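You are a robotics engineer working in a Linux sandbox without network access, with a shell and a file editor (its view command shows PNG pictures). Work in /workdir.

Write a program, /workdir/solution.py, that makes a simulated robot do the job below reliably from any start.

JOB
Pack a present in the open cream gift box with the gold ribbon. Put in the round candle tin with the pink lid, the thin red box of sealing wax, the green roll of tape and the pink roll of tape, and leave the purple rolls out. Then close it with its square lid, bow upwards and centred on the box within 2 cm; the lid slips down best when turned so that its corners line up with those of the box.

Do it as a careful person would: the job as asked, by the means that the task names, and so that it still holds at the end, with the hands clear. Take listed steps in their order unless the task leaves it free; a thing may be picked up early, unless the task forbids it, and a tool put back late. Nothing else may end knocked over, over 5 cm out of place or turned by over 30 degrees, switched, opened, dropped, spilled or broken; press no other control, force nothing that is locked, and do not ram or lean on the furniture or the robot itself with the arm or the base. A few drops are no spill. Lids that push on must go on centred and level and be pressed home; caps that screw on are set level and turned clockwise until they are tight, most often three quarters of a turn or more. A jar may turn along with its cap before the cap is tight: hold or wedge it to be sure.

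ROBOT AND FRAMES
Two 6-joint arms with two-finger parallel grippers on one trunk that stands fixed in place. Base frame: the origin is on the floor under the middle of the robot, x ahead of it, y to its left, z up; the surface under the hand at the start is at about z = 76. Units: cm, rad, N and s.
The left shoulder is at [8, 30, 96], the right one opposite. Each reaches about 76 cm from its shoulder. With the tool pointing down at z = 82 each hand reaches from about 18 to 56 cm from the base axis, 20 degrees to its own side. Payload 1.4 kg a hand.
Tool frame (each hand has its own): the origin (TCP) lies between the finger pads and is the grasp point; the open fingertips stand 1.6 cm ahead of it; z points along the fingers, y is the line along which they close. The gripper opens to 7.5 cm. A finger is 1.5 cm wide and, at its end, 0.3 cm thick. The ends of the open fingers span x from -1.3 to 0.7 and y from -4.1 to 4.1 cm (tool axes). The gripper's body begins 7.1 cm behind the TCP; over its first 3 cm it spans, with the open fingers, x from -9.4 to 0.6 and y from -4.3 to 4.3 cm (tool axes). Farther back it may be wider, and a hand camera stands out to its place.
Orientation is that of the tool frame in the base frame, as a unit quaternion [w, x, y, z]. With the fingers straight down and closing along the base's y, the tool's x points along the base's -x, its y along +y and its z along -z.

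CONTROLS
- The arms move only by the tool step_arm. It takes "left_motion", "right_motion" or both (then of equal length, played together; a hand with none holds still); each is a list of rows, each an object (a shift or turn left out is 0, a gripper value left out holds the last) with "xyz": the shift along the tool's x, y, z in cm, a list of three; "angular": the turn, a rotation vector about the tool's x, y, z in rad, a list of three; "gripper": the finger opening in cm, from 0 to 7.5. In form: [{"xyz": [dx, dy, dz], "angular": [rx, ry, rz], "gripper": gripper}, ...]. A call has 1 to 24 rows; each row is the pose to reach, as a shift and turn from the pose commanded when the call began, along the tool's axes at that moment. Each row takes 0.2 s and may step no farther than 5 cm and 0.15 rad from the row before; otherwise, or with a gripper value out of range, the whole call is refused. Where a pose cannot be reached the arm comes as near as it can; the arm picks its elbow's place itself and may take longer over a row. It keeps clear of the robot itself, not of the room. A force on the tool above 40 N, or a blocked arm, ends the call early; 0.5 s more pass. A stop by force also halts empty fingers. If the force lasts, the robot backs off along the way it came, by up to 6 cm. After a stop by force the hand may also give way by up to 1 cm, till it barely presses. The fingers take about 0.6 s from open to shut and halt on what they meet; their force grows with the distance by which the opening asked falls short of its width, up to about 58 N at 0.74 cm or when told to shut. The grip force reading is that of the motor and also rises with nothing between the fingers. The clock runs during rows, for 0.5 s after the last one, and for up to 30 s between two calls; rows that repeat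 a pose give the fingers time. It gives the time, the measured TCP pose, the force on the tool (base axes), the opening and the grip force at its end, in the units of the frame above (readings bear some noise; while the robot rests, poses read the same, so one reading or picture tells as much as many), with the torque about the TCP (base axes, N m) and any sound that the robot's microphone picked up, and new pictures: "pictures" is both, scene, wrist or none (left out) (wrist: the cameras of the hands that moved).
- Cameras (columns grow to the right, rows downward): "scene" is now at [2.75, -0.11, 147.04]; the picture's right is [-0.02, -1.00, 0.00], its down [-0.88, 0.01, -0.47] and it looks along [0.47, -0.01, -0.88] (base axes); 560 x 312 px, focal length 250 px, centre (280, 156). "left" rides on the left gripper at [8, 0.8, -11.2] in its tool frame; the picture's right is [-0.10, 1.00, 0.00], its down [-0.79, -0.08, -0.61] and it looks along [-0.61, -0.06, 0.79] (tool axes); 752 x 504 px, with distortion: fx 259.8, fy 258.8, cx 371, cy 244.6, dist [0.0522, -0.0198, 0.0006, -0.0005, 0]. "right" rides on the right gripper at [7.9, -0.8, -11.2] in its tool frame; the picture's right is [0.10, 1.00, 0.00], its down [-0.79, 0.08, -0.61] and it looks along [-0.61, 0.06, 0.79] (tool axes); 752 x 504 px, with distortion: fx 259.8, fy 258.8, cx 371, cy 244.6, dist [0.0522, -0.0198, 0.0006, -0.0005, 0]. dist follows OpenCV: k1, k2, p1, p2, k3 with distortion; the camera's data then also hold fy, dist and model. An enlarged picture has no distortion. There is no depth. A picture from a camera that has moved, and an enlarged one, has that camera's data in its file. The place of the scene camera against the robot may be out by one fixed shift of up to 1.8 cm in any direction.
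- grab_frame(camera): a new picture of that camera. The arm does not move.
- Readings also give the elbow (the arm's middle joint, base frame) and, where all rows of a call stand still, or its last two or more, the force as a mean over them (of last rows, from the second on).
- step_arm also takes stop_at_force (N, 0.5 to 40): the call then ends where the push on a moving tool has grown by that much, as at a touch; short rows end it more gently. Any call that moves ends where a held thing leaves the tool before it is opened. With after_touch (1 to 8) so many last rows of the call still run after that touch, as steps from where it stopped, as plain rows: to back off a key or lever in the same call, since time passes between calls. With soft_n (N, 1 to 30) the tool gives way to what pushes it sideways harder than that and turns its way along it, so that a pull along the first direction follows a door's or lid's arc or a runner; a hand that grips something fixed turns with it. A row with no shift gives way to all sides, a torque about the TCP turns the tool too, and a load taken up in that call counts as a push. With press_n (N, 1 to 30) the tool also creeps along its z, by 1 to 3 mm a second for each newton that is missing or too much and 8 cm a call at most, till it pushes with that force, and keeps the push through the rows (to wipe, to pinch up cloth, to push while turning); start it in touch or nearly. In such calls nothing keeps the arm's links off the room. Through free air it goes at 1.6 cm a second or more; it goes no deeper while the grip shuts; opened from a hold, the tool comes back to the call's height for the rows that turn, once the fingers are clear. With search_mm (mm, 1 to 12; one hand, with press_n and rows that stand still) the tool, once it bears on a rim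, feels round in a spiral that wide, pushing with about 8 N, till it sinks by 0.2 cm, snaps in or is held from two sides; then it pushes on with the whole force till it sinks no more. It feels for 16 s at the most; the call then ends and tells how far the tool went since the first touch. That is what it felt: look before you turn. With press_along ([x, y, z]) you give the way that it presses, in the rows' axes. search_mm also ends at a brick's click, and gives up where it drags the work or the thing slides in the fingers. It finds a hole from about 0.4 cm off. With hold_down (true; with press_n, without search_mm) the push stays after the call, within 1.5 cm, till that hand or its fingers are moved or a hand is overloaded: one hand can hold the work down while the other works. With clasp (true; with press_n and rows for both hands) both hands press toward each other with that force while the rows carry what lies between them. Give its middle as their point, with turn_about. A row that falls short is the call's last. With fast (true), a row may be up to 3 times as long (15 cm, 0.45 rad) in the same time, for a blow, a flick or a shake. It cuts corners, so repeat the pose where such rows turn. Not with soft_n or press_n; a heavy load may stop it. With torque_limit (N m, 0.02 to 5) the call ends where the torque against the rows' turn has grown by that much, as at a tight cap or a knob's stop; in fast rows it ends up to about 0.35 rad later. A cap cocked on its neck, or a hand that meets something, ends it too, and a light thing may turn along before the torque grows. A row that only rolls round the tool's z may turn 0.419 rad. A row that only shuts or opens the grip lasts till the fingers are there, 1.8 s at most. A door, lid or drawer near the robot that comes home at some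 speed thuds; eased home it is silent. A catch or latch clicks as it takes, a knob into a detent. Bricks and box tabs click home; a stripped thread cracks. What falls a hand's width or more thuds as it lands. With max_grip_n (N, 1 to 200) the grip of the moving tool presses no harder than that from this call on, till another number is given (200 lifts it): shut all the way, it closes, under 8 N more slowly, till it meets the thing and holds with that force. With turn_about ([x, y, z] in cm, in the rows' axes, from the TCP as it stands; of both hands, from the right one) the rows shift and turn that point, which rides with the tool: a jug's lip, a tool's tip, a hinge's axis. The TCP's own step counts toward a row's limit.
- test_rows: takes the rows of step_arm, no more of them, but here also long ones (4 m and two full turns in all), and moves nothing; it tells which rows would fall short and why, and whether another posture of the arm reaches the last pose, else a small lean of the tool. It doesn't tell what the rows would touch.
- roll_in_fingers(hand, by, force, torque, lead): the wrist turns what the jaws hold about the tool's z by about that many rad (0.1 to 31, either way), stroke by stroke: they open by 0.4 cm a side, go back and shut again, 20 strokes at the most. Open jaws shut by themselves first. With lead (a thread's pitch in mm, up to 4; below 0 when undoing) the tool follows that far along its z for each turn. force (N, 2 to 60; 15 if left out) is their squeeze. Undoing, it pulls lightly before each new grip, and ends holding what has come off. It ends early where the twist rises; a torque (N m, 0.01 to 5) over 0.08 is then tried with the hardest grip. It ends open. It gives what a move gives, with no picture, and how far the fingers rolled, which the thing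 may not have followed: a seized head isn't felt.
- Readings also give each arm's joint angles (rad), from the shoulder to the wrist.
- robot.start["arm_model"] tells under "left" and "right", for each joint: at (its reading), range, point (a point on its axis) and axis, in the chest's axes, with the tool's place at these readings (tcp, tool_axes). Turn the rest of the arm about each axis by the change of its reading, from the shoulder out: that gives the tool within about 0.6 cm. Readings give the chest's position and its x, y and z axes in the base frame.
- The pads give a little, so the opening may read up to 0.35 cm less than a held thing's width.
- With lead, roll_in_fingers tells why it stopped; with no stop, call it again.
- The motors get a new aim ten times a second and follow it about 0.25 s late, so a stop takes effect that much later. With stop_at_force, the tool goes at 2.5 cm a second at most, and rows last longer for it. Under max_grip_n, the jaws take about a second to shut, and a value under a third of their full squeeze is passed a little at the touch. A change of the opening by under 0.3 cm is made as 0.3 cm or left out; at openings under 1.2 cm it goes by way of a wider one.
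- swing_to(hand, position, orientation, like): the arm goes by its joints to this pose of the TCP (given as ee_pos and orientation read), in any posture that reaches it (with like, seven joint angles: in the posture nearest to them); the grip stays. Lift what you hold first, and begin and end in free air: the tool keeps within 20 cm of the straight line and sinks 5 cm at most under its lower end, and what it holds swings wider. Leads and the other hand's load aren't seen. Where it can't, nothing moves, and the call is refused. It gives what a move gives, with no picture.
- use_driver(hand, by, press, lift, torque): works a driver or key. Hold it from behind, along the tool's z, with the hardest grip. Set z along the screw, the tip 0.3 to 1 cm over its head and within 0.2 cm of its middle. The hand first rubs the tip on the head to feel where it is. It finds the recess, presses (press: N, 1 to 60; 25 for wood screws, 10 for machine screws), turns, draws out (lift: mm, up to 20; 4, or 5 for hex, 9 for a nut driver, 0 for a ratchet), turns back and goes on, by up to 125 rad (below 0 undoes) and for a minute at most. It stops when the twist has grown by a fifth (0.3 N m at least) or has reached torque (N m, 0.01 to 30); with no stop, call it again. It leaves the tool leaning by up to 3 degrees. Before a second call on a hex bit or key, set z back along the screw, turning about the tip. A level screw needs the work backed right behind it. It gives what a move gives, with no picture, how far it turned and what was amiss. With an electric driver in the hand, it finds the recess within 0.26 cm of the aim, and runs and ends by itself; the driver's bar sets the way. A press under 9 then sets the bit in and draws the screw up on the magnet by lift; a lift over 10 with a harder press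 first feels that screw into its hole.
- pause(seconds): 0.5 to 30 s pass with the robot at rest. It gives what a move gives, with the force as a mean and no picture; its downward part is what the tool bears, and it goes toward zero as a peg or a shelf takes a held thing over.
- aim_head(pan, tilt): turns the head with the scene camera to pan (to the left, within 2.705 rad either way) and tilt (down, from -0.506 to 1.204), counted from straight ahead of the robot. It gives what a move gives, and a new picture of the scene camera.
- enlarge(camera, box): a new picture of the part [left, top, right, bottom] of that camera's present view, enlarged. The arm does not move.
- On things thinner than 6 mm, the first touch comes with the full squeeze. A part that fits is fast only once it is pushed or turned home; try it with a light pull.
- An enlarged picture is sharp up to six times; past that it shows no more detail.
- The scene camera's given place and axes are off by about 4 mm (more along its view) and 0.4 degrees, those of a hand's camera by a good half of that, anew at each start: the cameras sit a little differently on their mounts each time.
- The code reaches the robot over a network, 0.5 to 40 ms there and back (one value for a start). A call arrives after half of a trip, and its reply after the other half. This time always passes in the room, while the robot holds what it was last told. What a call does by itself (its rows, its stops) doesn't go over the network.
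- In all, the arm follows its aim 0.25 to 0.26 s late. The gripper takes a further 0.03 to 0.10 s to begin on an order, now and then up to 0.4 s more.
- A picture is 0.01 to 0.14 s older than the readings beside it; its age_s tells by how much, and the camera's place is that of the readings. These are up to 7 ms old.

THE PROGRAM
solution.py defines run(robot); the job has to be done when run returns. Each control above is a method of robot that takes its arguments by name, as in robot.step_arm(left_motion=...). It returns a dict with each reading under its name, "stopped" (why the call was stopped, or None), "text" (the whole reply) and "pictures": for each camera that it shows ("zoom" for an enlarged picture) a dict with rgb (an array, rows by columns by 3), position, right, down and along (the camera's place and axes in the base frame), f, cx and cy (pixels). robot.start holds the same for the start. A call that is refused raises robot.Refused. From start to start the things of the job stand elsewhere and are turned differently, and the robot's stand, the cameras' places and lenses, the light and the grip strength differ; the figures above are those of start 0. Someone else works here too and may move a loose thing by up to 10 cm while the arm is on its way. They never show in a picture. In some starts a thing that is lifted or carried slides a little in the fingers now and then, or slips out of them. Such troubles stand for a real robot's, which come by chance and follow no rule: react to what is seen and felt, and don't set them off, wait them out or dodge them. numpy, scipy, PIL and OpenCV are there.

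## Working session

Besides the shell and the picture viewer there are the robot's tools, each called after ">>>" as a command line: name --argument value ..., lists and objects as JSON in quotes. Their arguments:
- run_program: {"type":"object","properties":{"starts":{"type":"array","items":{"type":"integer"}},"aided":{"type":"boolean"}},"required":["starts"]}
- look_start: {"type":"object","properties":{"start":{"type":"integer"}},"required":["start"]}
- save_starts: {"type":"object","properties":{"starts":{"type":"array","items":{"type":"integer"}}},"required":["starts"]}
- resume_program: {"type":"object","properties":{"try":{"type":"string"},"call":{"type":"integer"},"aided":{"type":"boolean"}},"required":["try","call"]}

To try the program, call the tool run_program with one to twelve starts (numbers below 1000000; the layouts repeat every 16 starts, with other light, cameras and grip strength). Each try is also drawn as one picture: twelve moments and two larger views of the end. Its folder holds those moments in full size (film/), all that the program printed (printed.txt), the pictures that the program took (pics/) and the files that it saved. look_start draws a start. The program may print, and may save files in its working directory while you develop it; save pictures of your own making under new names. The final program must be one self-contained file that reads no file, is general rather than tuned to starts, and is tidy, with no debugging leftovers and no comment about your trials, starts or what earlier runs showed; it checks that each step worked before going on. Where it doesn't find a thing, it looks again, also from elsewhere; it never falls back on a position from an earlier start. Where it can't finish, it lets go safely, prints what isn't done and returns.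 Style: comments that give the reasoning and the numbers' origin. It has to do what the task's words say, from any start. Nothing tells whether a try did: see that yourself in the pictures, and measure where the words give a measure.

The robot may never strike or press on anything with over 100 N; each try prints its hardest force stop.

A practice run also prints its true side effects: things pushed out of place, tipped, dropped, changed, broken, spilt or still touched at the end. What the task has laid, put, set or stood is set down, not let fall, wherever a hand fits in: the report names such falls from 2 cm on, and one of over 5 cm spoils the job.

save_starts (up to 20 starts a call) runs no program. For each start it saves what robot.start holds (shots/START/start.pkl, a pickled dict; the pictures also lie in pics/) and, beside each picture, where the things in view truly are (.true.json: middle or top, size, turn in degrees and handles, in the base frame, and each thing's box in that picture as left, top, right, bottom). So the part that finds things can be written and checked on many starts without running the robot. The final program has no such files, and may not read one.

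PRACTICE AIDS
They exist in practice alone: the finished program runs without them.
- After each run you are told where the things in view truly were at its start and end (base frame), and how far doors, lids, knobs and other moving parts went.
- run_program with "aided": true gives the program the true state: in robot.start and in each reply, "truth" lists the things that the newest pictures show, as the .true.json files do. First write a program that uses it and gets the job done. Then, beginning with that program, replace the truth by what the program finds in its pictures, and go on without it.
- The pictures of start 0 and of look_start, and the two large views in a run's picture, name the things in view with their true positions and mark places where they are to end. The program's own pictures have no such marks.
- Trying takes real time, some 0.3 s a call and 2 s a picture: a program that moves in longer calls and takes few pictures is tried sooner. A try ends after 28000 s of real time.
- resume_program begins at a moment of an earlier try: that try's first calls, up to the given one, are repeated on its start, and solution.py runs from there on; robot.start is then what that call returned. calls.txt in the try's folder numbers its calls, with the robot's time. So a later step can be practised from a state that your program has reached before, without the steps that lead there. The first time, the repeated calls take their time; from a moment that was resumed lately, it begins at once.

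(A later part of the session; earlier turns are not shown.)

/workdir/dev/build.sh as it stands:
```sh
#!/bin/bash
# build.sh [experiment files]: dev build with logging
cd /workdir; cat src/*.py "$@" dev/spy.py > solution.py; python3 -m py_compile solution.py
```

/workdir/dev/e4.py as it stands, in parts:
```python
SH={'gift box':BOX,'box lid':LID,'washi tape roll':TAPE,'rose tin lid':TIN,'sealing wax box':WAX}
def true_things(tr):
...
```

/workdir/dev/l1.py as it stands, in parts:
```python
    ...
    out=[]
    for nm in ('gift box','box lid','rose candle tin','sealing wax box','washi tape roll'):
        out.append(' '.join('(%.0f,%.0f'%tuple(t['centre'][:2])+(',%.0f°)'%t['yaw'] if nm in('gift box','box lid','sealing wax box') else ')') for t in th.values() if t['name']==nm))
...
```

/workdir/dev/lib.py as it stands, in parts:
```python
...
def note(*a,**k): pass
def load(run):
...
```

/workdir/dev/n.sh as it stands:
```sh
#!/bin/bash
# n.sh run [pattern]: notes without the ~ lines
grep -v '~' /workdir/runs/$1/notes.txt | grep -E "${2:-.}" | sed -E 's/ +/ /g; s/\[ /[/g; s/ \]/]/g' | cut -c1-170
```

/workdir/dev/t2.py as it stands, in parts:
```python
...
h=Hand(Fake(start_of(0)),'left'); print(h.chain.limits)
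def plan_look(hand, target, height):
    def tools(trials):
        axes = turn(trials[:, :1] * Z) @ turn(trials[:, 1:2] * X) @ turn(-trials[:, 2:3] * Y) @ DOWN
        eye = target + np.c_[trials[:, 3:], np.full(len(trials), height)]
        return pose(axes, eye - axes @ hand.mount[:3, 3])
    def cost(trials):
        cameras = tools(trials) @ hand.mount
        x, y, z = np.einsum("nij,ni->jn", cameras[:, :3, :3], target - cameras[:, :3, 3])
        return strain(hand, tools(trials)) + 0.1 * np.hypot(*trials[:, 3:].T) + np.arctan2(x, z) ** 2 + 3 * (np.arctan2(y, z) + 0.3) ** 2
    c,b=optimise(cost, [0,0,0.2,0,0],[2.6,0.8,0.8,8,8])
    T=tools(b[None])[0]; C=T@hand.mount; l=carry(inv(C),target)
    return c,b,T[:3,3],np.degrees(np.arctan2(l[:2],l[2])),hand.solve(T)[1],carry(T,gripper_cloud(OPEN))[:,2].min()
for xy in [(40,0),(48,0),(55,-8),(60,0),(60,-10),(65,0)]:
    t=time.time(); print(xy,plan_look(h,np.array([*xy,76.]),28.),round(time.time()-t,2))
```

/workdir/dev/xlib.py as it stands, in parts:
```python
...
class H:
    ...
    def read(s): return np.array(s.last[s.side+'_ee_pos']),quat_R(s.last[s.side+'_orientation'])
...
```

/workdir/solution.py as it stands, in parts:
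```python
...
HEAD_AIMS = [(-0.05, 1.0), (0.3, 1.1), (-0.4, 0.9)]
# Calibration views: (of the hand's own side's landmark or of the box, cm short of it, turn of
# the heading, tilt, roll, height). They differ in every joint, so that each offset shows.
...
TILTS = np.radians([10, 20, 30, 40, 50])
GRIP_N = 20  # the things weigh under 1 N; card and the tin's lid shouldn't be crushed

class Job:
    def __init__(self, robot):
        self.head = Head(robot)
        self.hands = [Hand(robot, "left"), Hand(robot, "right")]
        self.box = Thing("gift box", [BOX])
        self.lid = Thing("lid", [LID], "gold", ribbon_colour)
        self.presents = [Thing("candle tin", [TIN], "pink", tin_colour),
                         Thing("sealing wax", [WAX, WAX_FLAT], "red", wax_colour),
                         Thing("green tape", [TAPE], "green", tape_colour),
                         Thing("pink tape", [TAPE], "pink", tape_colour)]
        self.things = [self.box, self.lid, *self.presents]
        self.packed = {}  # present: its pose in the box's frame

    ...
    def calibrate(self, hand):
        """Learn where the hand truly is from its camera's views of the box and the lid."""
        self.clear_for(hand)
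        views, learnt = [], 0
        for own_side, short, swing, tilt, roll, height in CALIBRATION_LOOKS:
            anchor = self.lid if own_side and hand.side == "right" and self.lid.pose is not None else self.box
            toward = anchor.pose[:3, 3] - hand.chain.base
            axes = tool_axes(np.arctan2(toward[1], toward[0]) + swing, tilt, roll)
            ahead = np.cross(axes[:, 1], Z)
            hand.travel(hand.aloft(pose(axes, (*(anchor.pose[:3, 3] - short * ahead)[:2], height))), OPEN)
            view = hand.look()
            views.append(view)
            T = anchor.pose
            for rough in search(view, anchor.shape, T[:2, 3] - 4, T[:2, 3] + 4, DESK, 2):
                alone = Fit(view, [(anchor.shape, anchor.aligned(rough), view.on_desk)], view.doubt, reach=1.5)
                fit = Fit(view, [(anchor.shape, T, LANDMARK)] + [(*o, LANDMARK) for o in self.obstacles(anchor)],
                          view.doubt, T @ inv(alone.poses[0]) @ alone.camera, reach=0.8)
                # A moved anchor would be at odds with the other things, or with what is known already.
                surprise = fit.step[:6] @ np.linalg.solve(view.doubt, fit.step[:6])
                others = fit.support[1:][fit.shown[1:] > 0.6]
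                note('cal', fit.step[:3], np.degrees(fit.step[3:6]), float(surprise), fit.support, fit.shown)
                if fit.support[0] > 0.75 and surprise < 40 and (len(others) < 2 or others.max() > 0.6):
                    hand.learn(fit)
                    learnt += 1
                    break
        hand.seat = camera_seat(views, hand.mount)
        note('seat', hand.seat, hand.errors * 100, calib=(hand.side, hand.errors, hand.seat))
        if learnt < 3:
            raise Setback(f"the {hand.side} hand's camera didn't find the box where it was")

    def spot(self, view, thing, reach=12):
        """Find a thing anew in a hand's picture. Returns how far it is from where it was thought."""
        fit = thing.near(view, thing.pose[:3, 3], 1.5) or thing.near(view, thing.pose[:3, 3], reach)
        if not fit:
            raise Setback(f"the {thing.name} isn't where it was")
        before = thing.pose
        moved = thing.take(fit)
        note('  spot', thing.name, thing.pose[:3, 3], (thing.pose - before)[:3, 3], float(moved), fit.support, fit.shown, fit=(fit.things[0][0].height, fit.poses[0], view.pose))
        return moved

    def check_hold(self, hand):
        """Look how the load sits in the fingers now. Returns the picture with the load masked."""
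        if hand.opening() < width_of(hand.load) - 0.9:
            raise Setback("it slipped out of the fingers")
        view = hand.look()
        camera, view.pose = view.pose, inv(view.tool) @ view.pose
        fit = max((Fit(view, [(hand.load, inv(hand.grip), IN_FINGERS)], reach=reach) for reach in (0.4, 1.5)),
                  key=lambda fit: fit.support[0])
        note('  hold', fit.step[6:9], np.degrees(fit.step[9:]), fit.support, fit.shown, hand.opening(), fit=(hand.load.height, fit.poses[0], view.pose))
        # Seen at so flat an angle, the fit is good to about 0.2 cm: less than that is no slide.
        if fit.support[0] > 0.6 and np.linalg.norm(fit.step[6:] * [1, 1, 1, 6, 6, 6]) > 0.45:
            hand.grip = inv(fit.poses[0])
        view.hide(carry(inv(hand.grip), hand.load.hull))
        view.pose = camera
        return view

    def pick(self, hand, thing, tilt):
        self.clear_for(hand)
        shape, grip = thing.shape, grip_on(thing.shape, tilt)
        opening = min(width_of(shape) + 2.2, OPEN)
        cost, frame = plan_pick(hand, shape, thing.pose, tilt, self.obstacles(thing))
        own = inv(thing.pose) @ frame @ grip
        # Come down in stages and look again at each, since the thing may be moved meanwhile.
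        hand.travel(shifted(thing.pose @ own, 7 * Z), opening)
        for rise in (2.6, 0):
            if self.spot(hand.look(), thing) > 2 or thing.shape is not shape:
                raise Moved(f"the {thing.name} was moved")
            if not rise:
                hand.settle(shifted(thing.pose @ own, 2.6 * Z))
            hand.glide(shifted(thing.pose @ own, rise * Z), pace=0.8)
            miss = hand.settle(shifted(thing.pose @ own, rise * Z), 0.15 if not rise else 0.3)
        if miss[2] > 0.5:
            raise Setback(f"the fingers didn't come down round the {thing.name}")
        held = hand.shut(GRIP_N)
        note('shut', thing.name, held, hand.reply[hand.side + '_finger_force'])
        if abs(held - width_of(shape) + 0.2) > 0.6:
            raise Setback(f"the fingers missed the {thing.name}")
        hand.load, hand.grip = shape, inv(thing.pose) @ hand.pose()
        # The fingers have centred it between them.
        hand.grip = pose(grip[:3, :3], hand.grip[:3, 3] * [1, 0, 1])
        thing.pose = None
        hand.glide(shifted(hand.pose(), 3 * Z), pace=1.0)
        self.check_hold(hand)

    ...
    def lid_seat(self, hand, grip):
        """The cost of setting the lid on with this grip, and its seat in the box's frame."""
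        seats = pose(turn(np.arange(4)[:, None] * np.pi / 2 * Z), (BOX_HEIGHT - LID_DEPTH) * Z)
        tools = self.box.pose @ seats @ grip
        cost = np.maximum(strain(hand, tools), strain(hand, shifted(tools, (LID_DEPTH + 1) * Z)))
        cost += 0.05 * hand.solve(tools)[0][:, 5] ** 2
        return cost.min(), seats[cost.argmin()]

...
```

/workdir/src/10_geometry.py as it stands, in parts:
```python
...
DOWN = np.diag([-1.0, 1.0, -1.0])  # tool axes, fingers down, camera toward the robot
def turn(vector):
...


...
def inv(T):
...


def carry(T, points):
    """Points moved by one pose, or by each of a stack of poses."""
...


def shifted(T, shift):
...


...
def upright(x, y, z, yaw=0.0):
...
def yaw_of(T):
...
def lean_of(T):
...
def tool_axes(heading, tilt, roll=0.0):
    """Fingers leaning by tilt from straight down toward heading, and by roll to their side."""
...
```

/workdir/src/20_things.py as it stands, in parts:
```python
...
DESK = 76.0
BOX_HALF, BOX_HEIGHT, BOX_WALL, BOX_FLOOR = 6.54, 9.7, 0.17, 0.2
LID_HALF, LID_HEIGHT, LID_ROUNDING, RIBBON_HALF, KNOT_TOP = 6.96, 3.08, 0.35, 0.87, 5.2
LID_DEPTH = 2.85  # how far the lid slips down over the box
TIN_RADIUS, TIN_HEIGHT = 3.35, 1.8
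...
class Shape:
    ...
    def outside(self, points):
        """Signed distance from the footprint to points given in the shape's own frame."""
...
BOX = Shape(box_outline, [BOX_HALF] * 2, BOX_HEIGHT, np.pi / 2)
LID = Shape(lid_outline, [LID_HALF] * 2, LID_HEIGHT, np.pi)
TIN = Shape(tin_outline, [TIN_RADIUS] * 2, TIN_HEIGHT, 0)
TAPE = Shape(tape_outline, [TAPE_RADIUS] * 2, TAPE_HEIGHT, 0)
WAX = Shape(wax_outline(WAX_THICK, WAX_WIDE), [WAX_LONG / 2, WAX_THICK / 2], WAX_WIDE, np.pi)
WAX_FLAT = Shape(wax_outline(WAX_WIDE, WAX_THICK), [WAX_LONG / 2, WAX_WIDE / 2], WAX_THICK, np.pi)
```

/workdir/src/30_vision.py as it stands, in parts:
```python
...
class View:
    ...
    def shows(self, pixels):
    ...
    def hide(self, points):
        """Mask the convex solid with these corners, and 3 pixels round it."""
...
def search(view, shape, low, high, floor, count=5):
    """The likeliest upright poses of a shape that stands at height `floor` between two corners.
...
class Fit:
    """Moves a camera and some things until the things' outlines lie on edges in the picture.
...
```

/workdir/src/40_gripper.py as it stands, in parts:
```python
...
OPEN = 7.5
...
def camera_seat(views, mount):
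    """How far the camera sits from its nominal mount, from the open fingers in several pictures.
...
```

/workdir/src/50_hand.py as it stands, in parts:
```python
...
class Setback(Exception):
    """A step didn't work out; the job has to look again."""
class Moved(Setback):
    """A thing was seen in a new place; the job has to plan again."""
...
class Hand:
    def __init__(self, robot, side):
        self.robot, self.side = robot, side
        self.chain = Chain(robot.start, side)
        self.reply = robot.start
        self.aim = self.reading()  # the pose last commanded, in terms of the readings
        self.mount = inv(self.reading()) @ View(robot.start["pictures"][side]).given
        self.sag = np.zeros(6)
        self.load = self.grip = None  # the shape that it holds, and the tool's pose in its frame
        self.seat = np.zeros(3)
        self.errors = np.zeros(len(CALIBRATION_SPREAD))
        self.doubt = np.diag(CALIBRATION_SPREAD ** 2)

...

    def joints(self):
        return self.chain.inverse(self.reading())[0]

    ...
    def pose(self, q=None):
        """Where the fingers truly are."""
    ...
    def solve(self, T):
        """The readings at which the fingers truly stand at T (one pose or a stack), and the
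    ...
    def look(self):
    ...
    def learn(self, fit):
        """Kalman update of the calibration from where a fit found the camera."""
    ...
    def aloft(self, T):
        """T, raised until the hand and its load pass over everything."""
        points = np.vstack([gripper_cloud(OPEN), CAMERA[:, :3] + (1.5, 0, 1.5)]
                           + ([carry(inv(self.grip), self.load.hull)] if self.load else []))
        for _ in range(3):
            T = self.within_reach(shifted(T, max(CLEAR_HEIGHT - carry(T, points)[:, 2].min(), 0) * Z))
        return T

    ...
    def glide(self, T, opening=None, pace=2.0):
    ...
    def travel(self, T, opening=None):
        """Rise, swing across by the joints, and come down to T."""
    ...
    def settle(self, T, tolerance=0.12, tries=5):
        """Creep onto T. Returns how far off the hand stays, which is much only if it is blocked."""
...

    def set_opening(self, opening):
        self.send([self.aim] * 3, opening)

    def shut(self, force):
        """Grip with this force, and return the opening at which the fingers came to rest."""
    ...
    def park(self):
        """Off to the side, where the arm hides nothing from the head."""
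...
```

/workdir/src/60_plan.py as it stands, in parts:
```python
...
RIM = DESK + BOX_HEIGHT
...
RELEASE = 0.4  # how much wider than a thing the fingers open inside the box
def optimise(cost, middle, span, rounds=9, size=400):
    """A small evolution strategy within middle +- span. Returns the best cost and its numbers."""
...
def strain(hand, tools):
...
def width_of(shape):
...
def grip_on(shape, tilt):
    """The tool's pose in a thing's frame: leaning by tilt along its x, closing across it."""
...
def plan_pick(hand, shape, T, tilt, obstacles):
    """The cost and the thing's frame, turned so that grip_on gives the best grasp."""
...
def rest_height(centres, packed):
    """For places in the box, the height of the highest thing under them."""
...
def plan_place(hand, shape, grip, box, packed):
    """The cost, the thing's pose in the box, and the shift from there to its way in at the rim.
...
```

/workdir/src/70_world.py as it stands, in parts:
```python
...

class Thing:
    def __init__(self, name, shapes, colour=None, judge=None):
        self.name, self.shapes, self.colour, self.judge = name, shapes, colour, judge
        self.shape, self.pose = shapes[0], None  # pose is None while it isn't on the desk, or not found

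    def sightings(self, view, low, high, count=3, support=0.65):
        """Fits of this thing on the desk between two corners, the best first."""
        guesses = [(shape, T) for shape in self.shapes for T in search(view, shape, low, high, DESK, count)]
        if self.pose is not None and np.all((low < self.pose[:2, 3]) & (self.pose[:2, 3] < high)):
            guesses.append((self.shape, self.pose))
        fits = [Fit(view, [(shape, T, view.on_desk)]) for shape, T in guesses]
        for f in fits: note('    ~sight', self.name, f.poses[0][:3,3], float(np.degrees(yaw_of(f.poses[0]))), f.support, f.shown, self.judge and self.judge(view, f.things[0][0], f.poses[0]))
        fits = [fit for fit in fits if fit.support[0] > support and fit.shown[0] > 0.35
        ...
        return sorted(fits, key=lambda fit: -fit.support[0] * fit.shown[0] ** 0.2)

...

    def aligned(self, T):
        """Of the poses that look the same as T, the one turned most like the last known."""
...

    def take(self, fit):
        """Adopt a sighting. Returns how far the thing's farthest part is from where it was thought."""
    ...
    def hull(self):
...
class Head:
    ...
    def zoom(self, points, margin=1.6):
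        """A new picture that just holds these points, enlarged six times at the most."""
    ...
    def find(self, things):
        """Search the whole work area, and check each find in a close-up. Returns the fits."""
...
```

View /tmp/a.png

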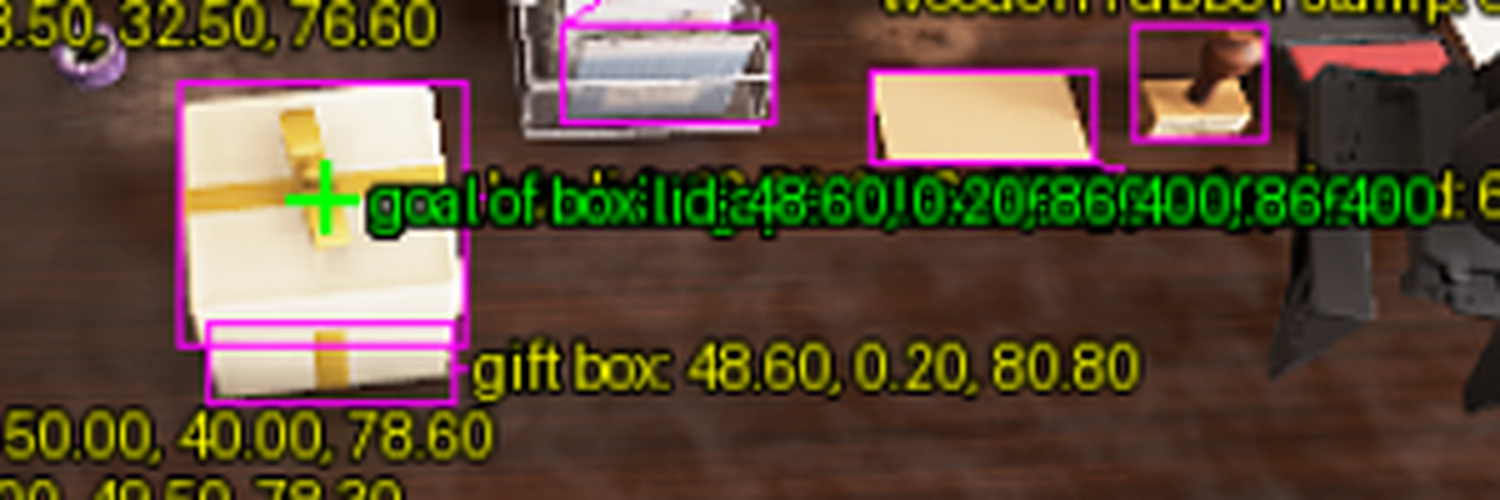

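```bash
cd /workdir && python3 - <<'E'
def sub(f,a,b):
    s=open(f).read(); assert s.count(a)==1,(f,a,s.count(a)); open(f,'w').write(s.replace(a,b))
sub('src/20_things.py','LID_DEPTH = 2.85','LID_DEPTH = 2.6')
sub('src/50_hand.py','''        self.load = self.grip = None  # the shape that it holds, and the tool's pose in its frame
''','''        self.load = self.grip = None  # the thing that it holds, and the tool's pose in its frame
        self.way_out = []  # the poses by which it came into a tight place
        self.calibrated = False
''')
sub('src/50_hand.py','self.load.hull)]','self.load.shape.hull)]')
sub('src/50_hand.py','''    def set_opening(''','''    def enter(self, T, tolerance):
        """One careful leg into a tight place. Returns how far off the hand stays."""
        self.way_out.append(self.pose())
        self.glide(T, pace=0.8)
        return self.settle(T, tolerance)

    def back_out(self):
        while self.way_out:
            self.glide(self.way_out.pop(), pace=1.0)

    def set_opening(''')
s=open('src/60_plan.py').read()
s+='''

def plan_look(hand, target, height):
    """The cost and the pose from which the hand's camera looks straight down on a point."""
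    def tools(trials):
        axes = turn(trials[:, :1] * Z) @ turn(trials[:, 1:2] * X) @ turn(-trials[:, 2:3] * Y) @ DOWN
        eye = target + np.c_[trials[:, 3:], np.full(len(trials), height)]
        return pose(axes, eye - axes @ hand.mount[:3, 3])

    def cost(trials):
        cameras = tools(trials) @ hand.mount
        right, down, ahead = np.einsum("nij,ni->jn", cameras[:, :3, :3], target - cameras[:, :3, 3])
        # The gripper fills the picture's lower half, so the point belongs 0.4 rad above its middle.
        return (strain(hand, tools(trials)) + 0.1 * np.hypot(*trials[:, 3:].T) + 0.02 * trials[:, 0] ** 2
                + np.arctan2(right, ahead) ** 2 + 3 * (np.arctan2(down, ahead) + 0.4) ** 2)

    least, best = optimise(cost, [0, 0, 0.1, 0, 0], [2.6, 0.7, 0.6, 8, 8])
    return least, tools(best[None])[0]
'''
open('src/60_plan.py','w').write(s)
s=open('src/70_world.py').read()
a=s.index('    def sightings('); b=s.index('    def aligned(')
s=s[:a]+'''    def sightings(self, view, low, high, count=3, support=0.65, floor=DESK, leeway=0):
        """Fits of this thing between two corners, the best first.

        It stands at height `floor`; `leeway` widens the spread of its pose.
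        """
        guesses = [(shape, T) for shape in self.shapes for T in search(view, shape, low, high, floor, count)]
        if self.pose is not None and np.all((low < self.pose[:2, 3]) & (self.pose[:2, 3] < high)):
            guesses.append((self.shape, self.pose))
        fits = [Fit(view, [(shape, T, view.on_desk + leeway)], reach=0.5 + np.max(leeway) / 2) for shape, T in guesses]
        for f in fits: note('    ~sight', self.name, f.poses[0][:3,3], float(np.degrees(yaw_of(f.poses[0]))), float(np.degrees(lean_of(f.poses[0]))), f.support, f.shown, self.judge and self.judge(view, f.things[0][0], f.poses[0]))
        fits = [fit for fit in fits if fit.support[0] > support and fit.shown[0] > 0.35
                and (not self.judge or self.judge(view, fit.things[0][0], fit.poses[0]) == self.colour)]
        return sorted(fits, key=merit, reverse=True)

    def near(self, view, middle, radius, **where):
        fits = self.sightings(view, middle[:2] - radius, middle[:2] + radius, 2 if radius < 5 else 4, **where)
        return fits[0] if fits else None

'''+s[b:]
s=s.replace('''class Thing:''','''def merit(fit):
    return fit.support[0] * fit.shown[0] ** 0.2


class Thing:''')
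open('src/70_world.py','w').write(s)
E
cat > src/80_job.py <<'E'


# ---------------------------------------------------------------------------
# The job.
# ---------------------------------------------------------------------------

HEAD_AIMS = [(-0.05, 1.0), (0.3, 1.1), (-0.4, 0.9)]
# Calibration views: (of the hand's own side's landmark or of the box, cm short of it, turn of
# the heading, tilt, roll, height). They differ in every joint, so that each offset shows.
CALIBRATION_LOOKS = [(False, 9, 0.0, 0.3, 0.0, 93), (False, 10, 0.8, 0.3, 0.0, 92), (True, 10, -0.7, 0.3, 0.0, 91),
                     (True, 12, 0.0, 0.65, 0.0, 91), (False, 11, -0.4, 0.4, 0.3, 93)]
LANDMARK = np.array([0.15, 0.15, 1e-3, 1e-3, 1e-3, 0.01])  # how well the head's camera places a thing
IN_FINGERS = np.array([0.6, 0.08, 0.6, 0.04, 0.2, 0.04])  # how a held thing may shift, in tool axes
ASKEW = np.array([0, 0, 1.5, 0.15, 0.15, 0])  # a lid caught on the rim, or a present on others
TILTS = np.radians([10, 20, 30, 40, 50])
GRIP_N = 20  # the things weigh under 1 N; card and the tin's lid shouldn't be crushed
SETBACKS = 14


class Job:
    def __init__(self, robot):
        self.head = Head(robot)
        self.hands = [Hand(robot, "left"), Hand(robot, "right")]
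        self.box = Thing("gift box", [BOX])
        self.lid = Thing("lid", [LID], "gold", ribbon_colour)
        self.presents = [Thing("candle tin", [TIN], "pink", tin_colour),
                         Thing("sealing wax", [WAX, WAX_FLAT], "red", wax_colour),
                         Thing("green tape", [TAPE], "green", tape_colour),
                         Thing("pink tape", [TAPE], "pink", tape_colour)]
        self.things = [self.box, self.lid, *self.presents]
        self.packed = {}  # present: its pose in the box's frame
        self.surveyed = self.lid_tried = self.closed = False

    def on_desk(self, *but):
        return [thing for thing in self.things if thing.pose is not None and thing not in but]

    def obstacles(self, *but):
        return [(thing.shape, thing.pose) for thing in self.on_desk(*but)]

    def contents(self):
        return [(thing.shape, T) for thing, T in self.packed.items()]

    def holder(self, thing):
        return next((hand for hand in self.hands if hand.load is thing), None)

    def clear_for(self, hand=None):
        for other in self.hands:
            if other is not hand:
                other.park()

    # Looking ---------------------------------------------------------------

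    def survey(self):
        """Find, with the arms out of the way, all that is neither packed nor held."""
        self.clear_for()
        missing = [thing for thing in self.things if thing not in self.packed and not self.holder(thing)]
        self.head.aim(*HEAD_AIMS[0])
        if self.lid_tried and self.lid in missing and self.find_lid_on_box():
            missing = [thing for thing in missing if thing not in (self.box, self.lid)]
        for aim in HEAD_AIMS:
            if missing:
                if aim != HEAD_AIMS[0]:
                    self.head.aim(*aim)
                for thing, fit in self.head.find(missing).items():
                    thing.take(fit)
                    thing.pose = upright(*thing.pose[:2, 3], DESK, yaw_of(thing.pose))
                    note('survey', thing.name, thing.pose[:2, 3], float(np.degrees(yaw_of(thing.pose))), fit.support)
                    missing.remove(thing)
        for thing in missing:
            note('MISSING', thing.name)
            thing.pose = None
        if self.box.pose is None:
            raise Setback("the gift box isn't to be seen")
        self.surveyed = True

    def find_lid_on_box(self):
        """Look whether the lid lies on the box, and if so whether it sits right."""
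        if self.box.pose is None:
            return False
        view = self.head.zoom(np.vstack([self.box.hull(), self.box.hull() + 5 * Z]), 1.9)
        lid = self.lid.near(view, self.box.pose[:3, 3], 8, floor=RIM - LID_DEPTH / 2, leeway=ASKEW)
        if not lid or lid.poses[0][2, 3] < DESK + 4:
            return False
        self.lid.take(lid)
        view.hide(self.lid.hull())
        box = max((Fit(view, [(BOX, T, view.on_desk)]) for T in (
            self.box.pose, self.box.aligned(upright(*self.lid.pose[:2, 3], DESK, yaw_of(self.lid.pose))))), key=merit)
        if box.support[0] > 0.65:
            self.box.take(box)
        on_box = inv(self.box.pose) @ self.lid.pose
        # Caught on the rim, the lid would be 1.3 cm or more too high.
        self.closed = (np.hypot(*on_box[:2, 3]) < 1 and on_box[2, 3] < BOX_HEIGHT - LID_DEPTH + 0.6
                       and lean_of(on_box) < 0.07)
        note('lid on box', on_box[:3, 3], float(np.degrees(lean_of(on_box))), float(np.degrees(yaw_of(on_box))), lid.support, box.support, box.shown, self.closed)
        return True

    def calibrate(self, hand):
        """Learn where the hand truly is from its camera's views of the box and the lid."""
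        self.clear_for(hand)
        views, learnt = [], 0
        for own_side, short, swing, tilt, roll, height in CALIBRATION_LOOKS:
            anchor = self.lid if own_side and hand.side == "right" and self.lid.pose is not None else self.box
            toward = anchor.pose[:3, 3] - hand.chain.base
            axes = tool_axes(np.arctan2(toward[1], toward[0]) + swing, tilt, roll)
            ahead = np.cross(axes[:, 1], Z)
            hand.travel(hand.aloft(pose(axes, (*(anchor.pose[:3, 3] - short * ahead)[:2], height))), OPEN)
            view = hand.look()
            views.append(view)
            T = anchor.pose
            for rough in search(view, anchor.shape, T[:2, 3] - 4, T[:2, 3] + 4, DESK, 2):
                alone = Fit(view, [(anchor.shape, anchor.aligned(rough), view.on_desk)], view.doubt, reach=1.5)
                fit = Fit(view, [(anchor.shape, T, LANDMARK)] + [(*o, LANDMARK) for o in self.obstacles(anchor)],
                          view.doubt, T @ inv(alone.poses[0]) @ alone.camera, reach=0.8)
                # A moved anchor would be at odds with the other things, or with what is known already.
                surprise = fit.step[:6] @ np.linalg.solve(view.doubt, fit.step[:6])
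                others = fit.support[1:][fit.shown[1:] > 0.6]
                note('cal', fit.step[:3], np.degrees(fit.step[3:6]), float(surprise), fit.support, fit.shown)
                if fit.support[0] > 0.75 and surprise < 40 and (len(others) < 2 or others.max() > 0.6):
                    hand.learn(fit)
                    learnt += 1
                    break
        hand.seat = camera_seat(views, hand.mount)
        note('seat', hand.seat, learnt, calib=(hand.side, hand.errors, hand.seat))
        if learnt < 3:
            raise Setback(f"the {hand.side} hand's camera didn't find the box where it was")
        hand.calibrated = True

    def spot(self, view, thing):
        """Find a thing anew in a hand's picture. Returns how far it is from where it was thought."""
        middle = thing.pose[:3, 3]
        where = dict(floor=middle[2], leeway=ASKEW / 3) if middle[2] > DESK + 1 else {}
        fit = thing.near(view, middle, 1.5, **where) or thing.near(view, middle, 12, **where)
        if not fit:
            raise Setback(f"the {thing.name} isn't where it was")
        before = thing.pose
        moved = thing.take(fit)
        note('  spot', thing.name, thing.pose[:3, 3], (thing.pose - before)[:3, 3], float(moved), fit.support, fit.shown, spot=(thing.name, thing.pose, view.pose))
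        return moved

    def look_into_box(self, things):
        """Look straight down into the box, and round it, for these presents."""
        target = self.box.pose[:3, 3]
        _, T, hand = min(((*plan_look(hand, target, 29.0), hand) for hand in self.hands if not hand.load),
                         key=lambda plan: plan[0])
        self.clear_for(hand)
        hand.travel(hand.aloft(T), OPEN)
        view = hand.look()
        self.spot(view, self.box)
        for thing in things:
            floors = {BOX_FLOOR} | {T[2, 3] + other.shape.height for other, T in self.packed.items() if other is not thing}
            fits = [thing.near(view, target, 5, floor=DESK + floor, leeway=ASKEW / 2, support=0.55) for floor in floors]
            fits = [fit for fit in fits if fit and BOX.outside(carry(inv(self.box.pose), fit.poses[0][:3, 3])) < 0]
            if fits:
                fit = max(fits, key=merit)
                thing.shape, thing.pose = fit.things[0][0], None
                self.packed[thing] = inv(self.box.pose) @ fit.poses[0]
                note('in box', thing.name, self.packed[thing][:3, 3], float(np.degrees(lean_of(fit.poses[0]))), fit.support, fit.shown)
            elif thing not in self.packed:
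                fit = thing.near(view, target, 22)
                if fit:
                    thing.take(fit)
            else:
                note('NOT SEEN in box', thing.name)

    def check_hold(self, hand):
        """Look how the load sits in the fingers now. Returns the picture with the load masked."""
        shape = hand.load.shape
        if not hand.holds():
            raise Setback(f"the {hand.load.name} slipped out of the fingers")
        view = hand.look()
        camera, view.pose = view.pose, inv(view.tool) @ view.pose
        fit = max((Fit(view, [(shape, inv(hand.grip), IN_FINGERS)], reach=reach) for reach in (0.4, 1.5)), key=merit)
        note('  hold', fit.step[6:9], np.degrees(fit.step[9:]), fit.support, fit.shown, hand.opening(), hold=(hand.load.name, hand.side, hand.grip, view.pose, view.tool, hand.opening()))
        view.hide(carry(inv(hand.grip), shape.hull))
        view.pose = camera
        return view

    # Handling --------------------------------------------------------------

    def pick(self, hand, thing, tilt):
        self.clear_for(hand)
        shape, grip = thing.shape, grip_on(thing.shape, tilt)
        opening = min(width_of(shape) + 2.2, OPEN)
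        frame = plan_pick(hand, shape, thing.pose, tilt, self.obstacles(thing))[1]
        own = inv(thing.pose) @ frame @ grip
        # Come down in stages and look again at each, since the thing may be moved meanwhile.
        hand.travel(shifted(thing.pose @ own, 7 * Z), opening)
        for rise, tolerance in ((2.6, 0.3), (0, 0.15)):
            if self.spot(hand.look(), thing) > 2 or thing.shape is not shape:
                raise Moved(f"the {thing.name} was moved")
            if not rise:
                hand.settle(shifted(thing.pose @ own, 2.6 * Z), 0.2)
            miss = hand.enter(shifted(thing.pose @ own, rise * Z), tolerance)
        if miss[2] > 0.5:
            raise Setback(f"the fingers didn't come down round the {thing.name}")
        held = hand.shut(GRIP_N)
        note('shut', thing.name, held, hand.reply[hand.side + '_finger_force'])
        if abs(held - width_of(shape) + 0.2) > 0.6:
            hand.set_opening(opening)
            raise Setback(f"the fingers missed the {thing.name}")
        # The fingers have centred it between them.
        hand.load, hand.grip = thing, pose(grip[:3, :3], (inv(frame) @ hand.pose())[:3, 3] * [1, 0, 1])
        hand.grip[:3, 3] = (inv(thing.pose @ own @ inv(grip)) @ hand.pose())[:3, 3] * [1, 0, 1]
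        thing.pose, hand.way_out = None, []
        self.check_hold(hand)
        hand.glide(shifted(hand.pose(), 3 * Z), pace=1.0)
        self.check_hold(hand)

    def put_in(self, hand):
        thing, shape = hand.load, hand.load.shape
        self.clear_for(hand)
        planned = hand.grip
        cost, frame, entry = plan_place(hand, shape, planned, self.box.pose, self.contents())
        note('plan', float(cost), frame[:3, 3], entry)

        def tool(share):
            return self.box.pose @ shifted(frame, share * entry) @ planned
        # Look at the box from a little back and above, where the load hides less of it.
        hand.travel(shifted(tool(1), 2 * Z + 4 * np.cross(Z, tool(1)[:3, 1])))
        if self.spot(self.check_hold(hand), self.box) > 2:
            raise Moved("the box was moved")
        hand.glide(tool(1))
        hand.settle(tool(1), 0.25)
        if self.spot(self.check_hold(hand), self.box) > 1 or hand.grip is not planned:
            raise Moved("the box or the load has shifted")
        hand.settle(tool(1), 0.2)
        for share in (0.6, 0.3, 0):
            miss = hand.enter(tool(share), 0.2)
            if np.linalg.norm(miss) > 0.9:
                note('BLOCKED', share, miss)
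                break
        lying = inv(self.box.pose) @ hand.pose() @ inv(hand.grip)
        if lying[2, 3] > frame[2, 3] + 2.5:
            raise Setback(f"the {thing.name} caught on the way in")
        note('release', lying[:3, 3], miss, hand.opening())
        hand.set_opening(min(width_of(shape) + RELEASE, OPEN))
        self.packed[thing] = upright(*lying[:2, 3], rest_height(lying[None, :3, 3], self.contents())[0], yaw_of(lying))
        hand.load = None
        hand.back_out()
        self.look_into_box([thing])

    def pack(self, thing):
        if not self.holder(thing) and (thing.pose is None or BOX.outside(carry(inv(self.box.pose), thing.pose[:3, 3])) < 0.3):
            thing.pose = None
            self.look_into_box([thing])
            if thing in self.packed:
                return
            if thing.pose is None:
                raise Setback(f"the {thing.name} isn't to be seen")
        if not self.holder(thing):
            plans = []
            for hand in self.hands:
                for tilt in TILTS:
                    cost = plan_pick(hand, thing.shape, thing.pose, tilt, self.obstacles(thing))[0]
                    if cost < 1.5:
                        cost += plan_place(hand, thing.shape, grip_on(thing.shape, tilt), self.box.pose, self.contents())[0]
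                        plans.append((cost, tilt, hand))
            if not plans:
                raise Setback(f"no hand gets at the {thing.name}")
            cost, tilt, hand = min(plans, key=lambda plan: plan[0])
            note('PACK', thing.name, hand.side, float(np.degrees(tilt)), float(cost))
            self.pick(hand, thing, tilt)
        self.put_in(self.holder(thing))

    def lid_seat(self, hand, grip):
        """The cost of setting the lid on with this grip, and its seat in the box's frame."""
        seats = pose(turn(np.arange(4)[:, None] * np.pi / 2 * Z), (BOX_HEIGHT - LID_DEPTH) * Z)
        tools = self.box.pose @ seats @ grip
        cost = np.maximum(strain(hand, tools), strain(hand, shifted(tools, (LID_DEPTH + 1) * Z)))
        cost += 0.05 * hand.solve(tools)[0][:, 5] ** 2
        return cost.min(), seats[cost.argmin()]

    def close(self):
        if not self.holder(self.lid):
            if self.lid.pose is None:
                raise Setback("the lid isn't to be seen")
            cost, tilt, hand = min(((plan_pick(hand, LID, self.lid.pose, tilt, self.obstacles(self.lid))[0]
                                     + self.lid_seat(hand, grip_on(LID, tilt))[0] + 0.1 * tilt, tilt, hand)
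                                    for hand in self.hands for tilt in TILTS), key=lambda plan: plan[0])
            note('CLOSE', hand.side, float(np.degrees(tilt)), float(cost))
            self.pick(hand, self.lid, tilt)
        hand, self.lid_tried = self.holder(self.lid), True
        self.clear_for(hand)
        seat = self.lid_seat(hand, hand.grip)[1]

        def tool(rise):
            return self.box.pose @ shifted(seat, rise * Z) @ hand.grip
        # The lid hides what is under it, so look at the box from beside it first.
        over = tool(LID_DEPTH + 4)
        aside = over[:3, 1] * np.sign(over[:3, 1] @ (hand.pose() - over)[:3, 3])
        hand.travel(shifted(over, 15 * aside + 3 * np.cross(Z, over[:3, 1])))
        if self.spot(self.check_hold(hand), self.box) > 2:
            raise Moved("the box was moved")
        hand.travel(tool(LID_DEPTH + 1))
        self.check_hold(hand)
        hand.glide(tool(LID_DEPTH + 0.5))
        hand.settle(tool(LID_DEPTH + 0.5), 0.08)
        for rise in (LID_DEPTH - 0.5, 1.0, -0.1):
            miss = hand.enter(tool(rise), 0.2)
            note('lid down', miss)
            self.check_hold(hand)
        hand.set_opening(4)
        hand.load, hand.way_out = None, []
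        hand.glide(shifted(hand.pose(), 4 * Z))
        self.survey()
        if not self.closed:
            raise Moved("the lid doesn't sit right")

    def work(self):
        """Do whatever is still to be done."""
        for hand in self.hands:
            if hand.load and not hand.holds():
                hand.load = None
            hand.back_out()
        if not self.surveyed:
            self.survey()
        for hand in self.hands[::-1]:
            if not hand.calibrated:
                self.calibrate(hand)
        for thing in self.presents:
            if thing not in self.packed:
                self.pack(thing)
        if not self.closed:
            self.close()


def run(robot):
    job = Job(robot)
    for _ in range(SETBACKS):
        try:
            job.work()
            return
        except (Setback, robot.Refused) as setback:
            note('SETBACK', setback)
            print("Looking again:", str(setback)[:100])
            job.surveyed = job.surveyed and isinstance(setback, Moved)
    print("Not done")
E
python3 - <<'E'
def sub(f,a,b):
    s=open(f).read(); assert s.count(a)==1,(f,a,s.count(a)); open(f,'w').write(s.replace(a,b))
sub('/workdir/src/80_job.py','''        hand.load, hand.grip = thing, pose(grip[:3, :3], (inv(frame) @ hand.pose())[:3, 3] * [1, 0, 1])
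        hand.grip[:3, 3] = (inv(thing.pose @ own @ inv(grip)) @ hand.pose())[:3, 3] * [1, 0, 1]
''','''        reached = grip @ inv(thing.pose @ own) @ hand.pose()
        hand.load, hand.grip = thing, pose(grip[:3, :3], reached[:3, 3] * [1, 0, 1])
''')
sub('/workdir/src/80_job.py','SETBACKS = 14','SETBACKS = 6')
sub('/workdir/src/50_hand.py','''    def joints(self):''','''    def holds(self):
        return self.opening() > width_of(self.load.shape) - 0.9

    def joints(self):''')
E
cd /workdir; dev/build.sh
```

```text
(no output)
```

```bash
cd /workdir && python3 - <<'E'
def sub(f,a,b):
    s=open(f).read(); assert s.count(a)==1,(f,a,s.count(a)); open(f,'w').write(s.replace(a,b))
sub('src/80_job.py','''        for hand in self.hands:
            if hand.load and not hand.holds():''','''        reply = self.head.robot.pause(seconds=1.0)  # what has slipped comes to rest
        for hand in self.hands:
            hand.reply = reply
            if hand.load and not hand.holds():''')
E
cat > dev/s.sh <<'E'
#!/bin/bash
# s.sh NNN : short notes of all tries of a run
for d in /workdir/runs/$1*; do echo "== $(basename $d)"; /workdir/dev/n.sh $(basename $d) "${2:-SETBACK|STOPPED|BLOCKED|MISSING|NOT SEEN|lid on box|PACK|CLOSE}" | cut -c1-${3:-130}; tail -3 $d/printed.txt | grep -v 'Looking again'; done
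E
chmod +x dev/s.sh; dev/build.sh
```

```text
(no output)
```

>>> run_program --starts '[1,2,3,4]' --aided true

```text
start 1: the program ran to its end; ended at 301 s after 196 calls; force stops 0; side effects: none; picture: runs/013_start1/film.png
truly, at the start (base frame, cm): rose candle tin middle [60.0, 13.0, 76.8], turned -90.0 degrees; gift box middle [58.4, -4.6, 80.8], turned 59.0 degrees; sealing wax box middle [41.6, 1.6, 78.3], turned 151.0 degrees; washi tape roll middle [35.0, -8.2, 76.7], turned 160.0 degrees; washi tape roll middle [38.4, -18.8, 76.7], turned 74.0 degrees; box lid middle [52.5, -39.3, 78.6], turned -92.0 degrees; polishing block middle [55.0, 35.0, 78.6], turned -90.0 degrees; polish tin lid middle [55.0, 44.5, 78.3], turned -90.0 degrees; beeswax polish tin middle [55.0, 44.5, 77.3], turned -90.0 degrees; tape drawer middle [53.0, -31.0, 65.9], slid to 0.0 (shut 0.0, open 30.0); sticker pack middle [64.6, -25.5, 81.7], turned -90.0 degrees; eraser middle [63.5, 27.5, 76.6], turned -20.0 degrees; card drawer middle [53.0, 23.3, 65.9], slid to 0.0 (shut 0.0, open 30.0); rose tin lid middle [60.0, 13.0, 77.4], turned -90.0 degrees; sticker pack middle [67.4, -25.0, 81.9], turned -90.0 degrees; sticker pack middle [68.8, -24.5, 82.1], turned -90.0 degrees
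truly, at the end (base frame, cm): gift box middle [58.3, -4.6, 80.8], turned 59.0 degrees; sealing wax box middle [56.3, -3.2, 78.7], turned 144.0 degrees; washi tape roll middle [60.0, -6.5, 79.0], turned 180.0 degrees; washi tape roll middle [60.2, -6.5, 80.5], turned 98.0 degrees; box lid middle [52.5, -39.3, 78.6], turned -92.0 degrees; sticker pack middle [64.6, -25.5, 81.7], turned -90.0 degrees; sticker pack middle [67.4, -25.0, 81.9], turned -90.0 degrees; sticker pack middle [68.8, -24.5, 82.1], turned -90.0 degrees; sticker pack middle [70.2, -23.7, 81.7], turned -90.0 degrees; sticker pack middle [71.6, -25.2, 81.7], turned -90.0 degrees; clear tray middle [70.2, -25.2, 78.5], turned -90.0 degrees; tape drawer middle [53.0, -31.0, 65.9], slid to 0.0 (shut 0.0, open 30.0); sticker pack middle [73.2, -26.8, 82.5], turned -90.0 degrees; kraft card middle [65.0, -47.0, 76.0], turned -93.0 degrees; sticker pack middle [74.5, -25.5, 81.9], turned -90.0 degrees; sticker pack middle [75.9, -26.6, 82.2], turned -90.0 degrees
truly, parts that move: tape drawer slides from 0 (shut) to 300 (open) mm: 0 at the start, 0 to 0 on the way, 0 at the end; card drawer slides from 0 (shut) to 300 (open) mm: 0 at the start, 0 to 0 on the way, 0 at the end; bow notebook cover turns from 0 (shut) to 180 (open) degrees: -0 at the start, -0 to -0 on the way, -0 at the end
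Looking again: the lid isn't where it was
Looking again: the lid was moved
Looking again: the lid was moved
Looking again: the lid isn't where it was
Looking again: the lid was moved
Looking again: the lid was moved
Not done

start 2: the program ran to its end; ended at 221 s after 157 calls; force stops 0; side effects: clear tray was pushed out of place; picture: runs/013_start2/film.png
truly, at the start (base frame, cm): rose candle tin middle [50.0, 18.0, 76.8], turned -90.0 degrees; gift box middle [49.2, 0.3, 80.8], turned -152.0 degrees; sealing wax box middle [27.0, 26.1, 78.3], turned -154.0 degrees; washi tape roll middle [28.4, 11.6, 76.7], turned 37.0 degrees; washi tape roll middle [27.0, -2.1, 76.7], turned 34.0 degrees; box lid middle [32.8, -21.7, 78.6], turned 82.0 degrees; polishing block middle [45.0, 40.0, 78.6], turned -90.0 degrees; eraser middle [53.5, 32.5, 76.6], turned -20.0 degrees; sticker pack middle [54.6, -20.5, 81.7], turned -90.0 degrees; rose tin lid middle [50.0, 18.0, 77.4], turned -90.0 degrees; sticker pack middle [57.4, -20.0, 81.9], turned -90.0 degrees; polish tin lid middle [45.0, 49.5, 78.3], turned -90.0 degrees; sticker pack middle [58.8, -19.5, 82.1], turned -90.0 degrees; card drawer middle [43.0, 28.3, 65.9], slid to 0.0 (shut 0.0, open 30.0); kraft card middle [55.0, -42.0, 76.0], turned -93.0 degrees; tape drawer middle [43.0, -26.0, 65.9], slid to 0.0 (shut 0.0, open 30.0)
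truly, at the end (base frame, cm): gift box middle [49.2, 0.3, 80.8], turned -152.0 degrees; sealing wax box middle [27.0, 26.1, 78.3], turned -154.0 degrees; washi tape roll middle [28.4, 11.6, 76.7], turned 37.0 degrees; washi tape roll middle [27.0, -2.1, 76.7], turned 34.0 degrees; box lid middle [32.8, -21.7, 78.6], turned 82.0 degrees; polishing block middle [45.0, 40.0, 78.6], turned -90.0 degrees; card drawer middle [43.0, 28.3, 65.9], slid to 0.0 (shut 0.0, open 30.0); eraser middle [53.5, 32.5, 76.6], turned -20.0 degrees; rose tin lid middle [50.0, 3.2, 77.8], turned -148.0 degrees; tester pad middle [58.8, 42.0, 76.3], turned -86.0 degrees; sticker pack middle [47.2, -33.6, 81.7], turned -70.0 degrees; washi tape roll middle [62.0, 15.0, 76.7], turned -90.0 degrees; sticker pack middle [49.0, -34.6, 81.9], turned -70.0 degrees; duster middle [48.5, 62.5, 80.6], turned 0.0 degrees; sticker pack middle [50.9, -31.3, 82.1], turned -70.0 degrees; sticker pack middle [51.9, -30.1, 81.7], turned -70.0 degrees
truly, parts that move: card drawer slides from 0 (shut) to 300 (open) mm: 0 at the start, 0 to 0 on the way, 0 at the end; tape drawer slides from 0 (shut) to 300 (open) mm: 0 at the start, 0 to 0 on the way, 0 at the end; bow notebook cover turns from 0 (shut) to 180 (open) degrees: -0 at the start, -0 to -0 on the way, -0 at the end
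Looking again: the sealing wax isn't where it was
Looking again: the sealing wax isn't where it was
Looking again: the sealing wax isn't where it was
Looking again: the sealing wax isn't where it was
Looking again: the sealing wax isn't where it was
Looking again: the sealing wax isn't where it was
Not done

start 3: the program ran to its end; ended at 330 s after 231 calls; force stops 0; side effects: none; picture: runs/013_start3/film.png
truly, at the start (base frame, cm): rose candle tin middle [55.0, 13.0, 76.8], turned -90.0 degrees; gift box middle [53.2, -6.9, 80.8], turned -114.0 degrees; sealing wax box middle [43.0, 14.5, 78.3], turned 163.0 degrees; washi tape roll middle [31.2, 11.6, 76.7], turned -26.0 degrees; washi tape roll middle [39.9, -5.1, 76.7], turned 112.0 degrees; box lid middle [45.0, -42.1, 78.6], turned 80.0 degrees; polishing block middle [50.0, 35.0, 78.6], turned -90.0 degrees; polish tin lid middle [50.0, 44.5, 78.3], turned -90.0 degrees; beeswax polish tin middle [50.0, 44.5, 77.3], turned -90.0 degrees; sticker pack middle [59.6, -25.5, 81.7], turned -90.0 degrees; eraser middle [58.5, 27.5, 76.6], turned -20.0 degrees; tape drawer middle [48.0, -31.0, 65.9], slid to 0.0 (shut 0.0, open 30.0); sticker pack middle [62.4, -25.0, 81.9], turned -90.0 degrees; sticker pack middle [63.8, -24.5, 82.1], turned -90.0 degrees; card drawer middle [48.0, 23.3, 65.9], slid to 0.0 (shut 0.0, open 30.0); rose tin lid middle [55.0, 13.0, 77.4], turned -90.0 degrees
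truly, at the end (base frame, cm): rose candle tin middle [55.2, -6.0, 77.2], turned -145.0 degrees; gift box middle [53.2, -7.0, 80.8], turned -114.0 degrees; sealing wax box middle [50.4, -5.8, 78.7], turned 168.0 degrees; washi tape roll middle [54.9, -7.4, 79.0], turned -90.0 degrees; washi tape roll middle [55.6, -7.6, 80.5], turned 98.0 degrees; box lid middle [45.0, -42.1, 78.6], turned 80.0 degrees; kraft card middle [60.0, -47.0, 76.0], turned -93.0 degrees; tape drawer middle [48.0, -31.0, 65.9], slid to 0.0 (shut 0.0, open 30.0); sticker pack middle [59.6, -25.5, 81.7], turned -90.0 degrees; wooden rubber stamp middle [59.0, -60.0, 79.9], turned -90.0 degrees; sticker pack middle [62.4, -25.0, 81.9], turned -90.0 degrees; sticker pack middle [63.8, -24.5, 82.1], turned -90.0 degrees; clear tray middle [65.2, -25.2, 78.5], turned -90.0 degrees; polish tin lid middle [50.0, 44.5, 78.3], turned -90.0 degrees; sticker pack middle [65.2, -23.7, 81.7], turned -90.0 degrees; sticker pack middle [66.6, -25.2, 81.7], turned -90.0 degrees
truly, parts that move: tape drawer slides from 0 (shut) to 300 (open) mm: 0 at the start, 0 to 0 on the way, 0 at the end; card drawer slides from 0 (shut) to 300 (open) mm: 0 at the start, 0 to 0 on the way, 0 at the end; bow notebook cover turns from 0 (shut) to 180 (open) degrees: -0 at the start, -0 to -0 on the way, -0 at the end
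Looking again: the lid isn't where it was
Looking again: the lid isn't where it was
Looking again: the lid isn't where it was
Looking again: the lid isn't where it was
Looking again: the lid isn't where it was
Looking again: the lid isn't where it was
Not done

start 4: the program ran to its end; ended at 300 s after 205 calls; force stops 0; side effects: none; picture: runs/013_start4/film.png
truly, at the start (base frame, cm): rose candle tin middle [55.0, 13.0, 76.8], turned -90.0 degrees; gift box middle [48.9, 1.1, 80.8], turned 97.0 degrees; sealing wax box middle [29.8, 19.1, 78.3], turned -17.0 degrees; washi tape roll middle [34.8, -4.8, 76.7], turned -89.0 degrees; washi tape roll middle [43.7, -12.2, 76.7], turned -11.0 degrees; box lid middle [42.5, -38.1, 78.6], turned 96.0 degrees; polishing block middle [50.0, 35.0, 78.6], turned -90.0 degrees; polish tin lid middle [50.0, 44.5, 78.3], turned -90.0 degrees; beeswax polish tin middle [50.0, 44.5, 77.3], turned -90.0 degrees; sticker pack middle [59.6, -25.5, 81.7], turned -90.0 degrees; eraser middle [58.5, 27.5, 76.6], turned -20.0 degrees; sticker pack middle [62.4, -25.0, 81.9], turned -90.0 degrees; tape drawer middle [48.0, -31.0, 65.9], slid to 0.0 (shut 0.0, open 30.0); card drawer middle [48.0, 23.3, 65.9], slid to 0.0 (shut 0.0, open 30.0); sticker pack middle [63.8, -24.5, 82.1], turned -90.0 degrees; rose tin lid middle [55.0, 13.0, 77.4], turned -90.0 degrees
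truly, at the end (base frame, cm): rose candle tin middle [51.3, -1.2, 77.2], turned -70.0 degrees; gift box middle [49.0, 0.8, 80.8], turned 96.0 degrees; sealing wax box middle [49.0, 2.9, 78.7], turned -59.0 degrees; washi tape roll middle [50.1, -1.8, 79.0], turned -131.0 degrees; washi tape roll middle [50.2, -1.7, 80.5], turned -77.0 degrees; box lid middle [42.5, -38.1, 78.6], turned 96.0 degrees; tape drawer middle [48.0, -31.0, 65.9], slid to 0.0 (shut 0.0, open 30.0); sticker pack middle [59.6, -25.5, 81.7], turned -90.0 degrees; kraft card middle [60.0, -47.0, 76.0], turned -93.0 degrees; sticker pack middle [62.4, -25.0, 81.9], turned -90.0 degrees; sticker pack middle [63.8, -24.5, 82.1], turned -90.0 degrees; clear tray middle [65.2, -25.2, 78.5], turned -90.0 degrees; sticker pack middle [65.2, -23.7, 81.7], turned -90.0 degrees; sticker pack middle [66.6, -25.2, 81.7], turned -90.0 degrees; polish tin lid middle [50.0, 44.5, 78.3], turned -90.0 degrees; sticker pack middle [68.2, -26.8, 82.5], turned -90.0 degrees
truly, parts that move: tape drawer slides from 0 (shut) to 300 (open) mm: 0 at the start, 0 to 0 on the way, 0 at the end; card drawer slides from 0 (shut) to 300 (open) mm: 0 at the start, 0 to 0 on the way, 0 at the end; bow notebook cover turns from 0 (shut) to 180 (open) degrees: -0 at the start, -0 to -0 on the way, -0 at the end
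Looking again: the gift box isn't where it was
Looking again: the pink tape isn't where it was
Looking again: the pink tape isn't where it was
Looking again: the lid was moved
Looking again: the lid was moved
Looking again: the lid was moved
Not done
```

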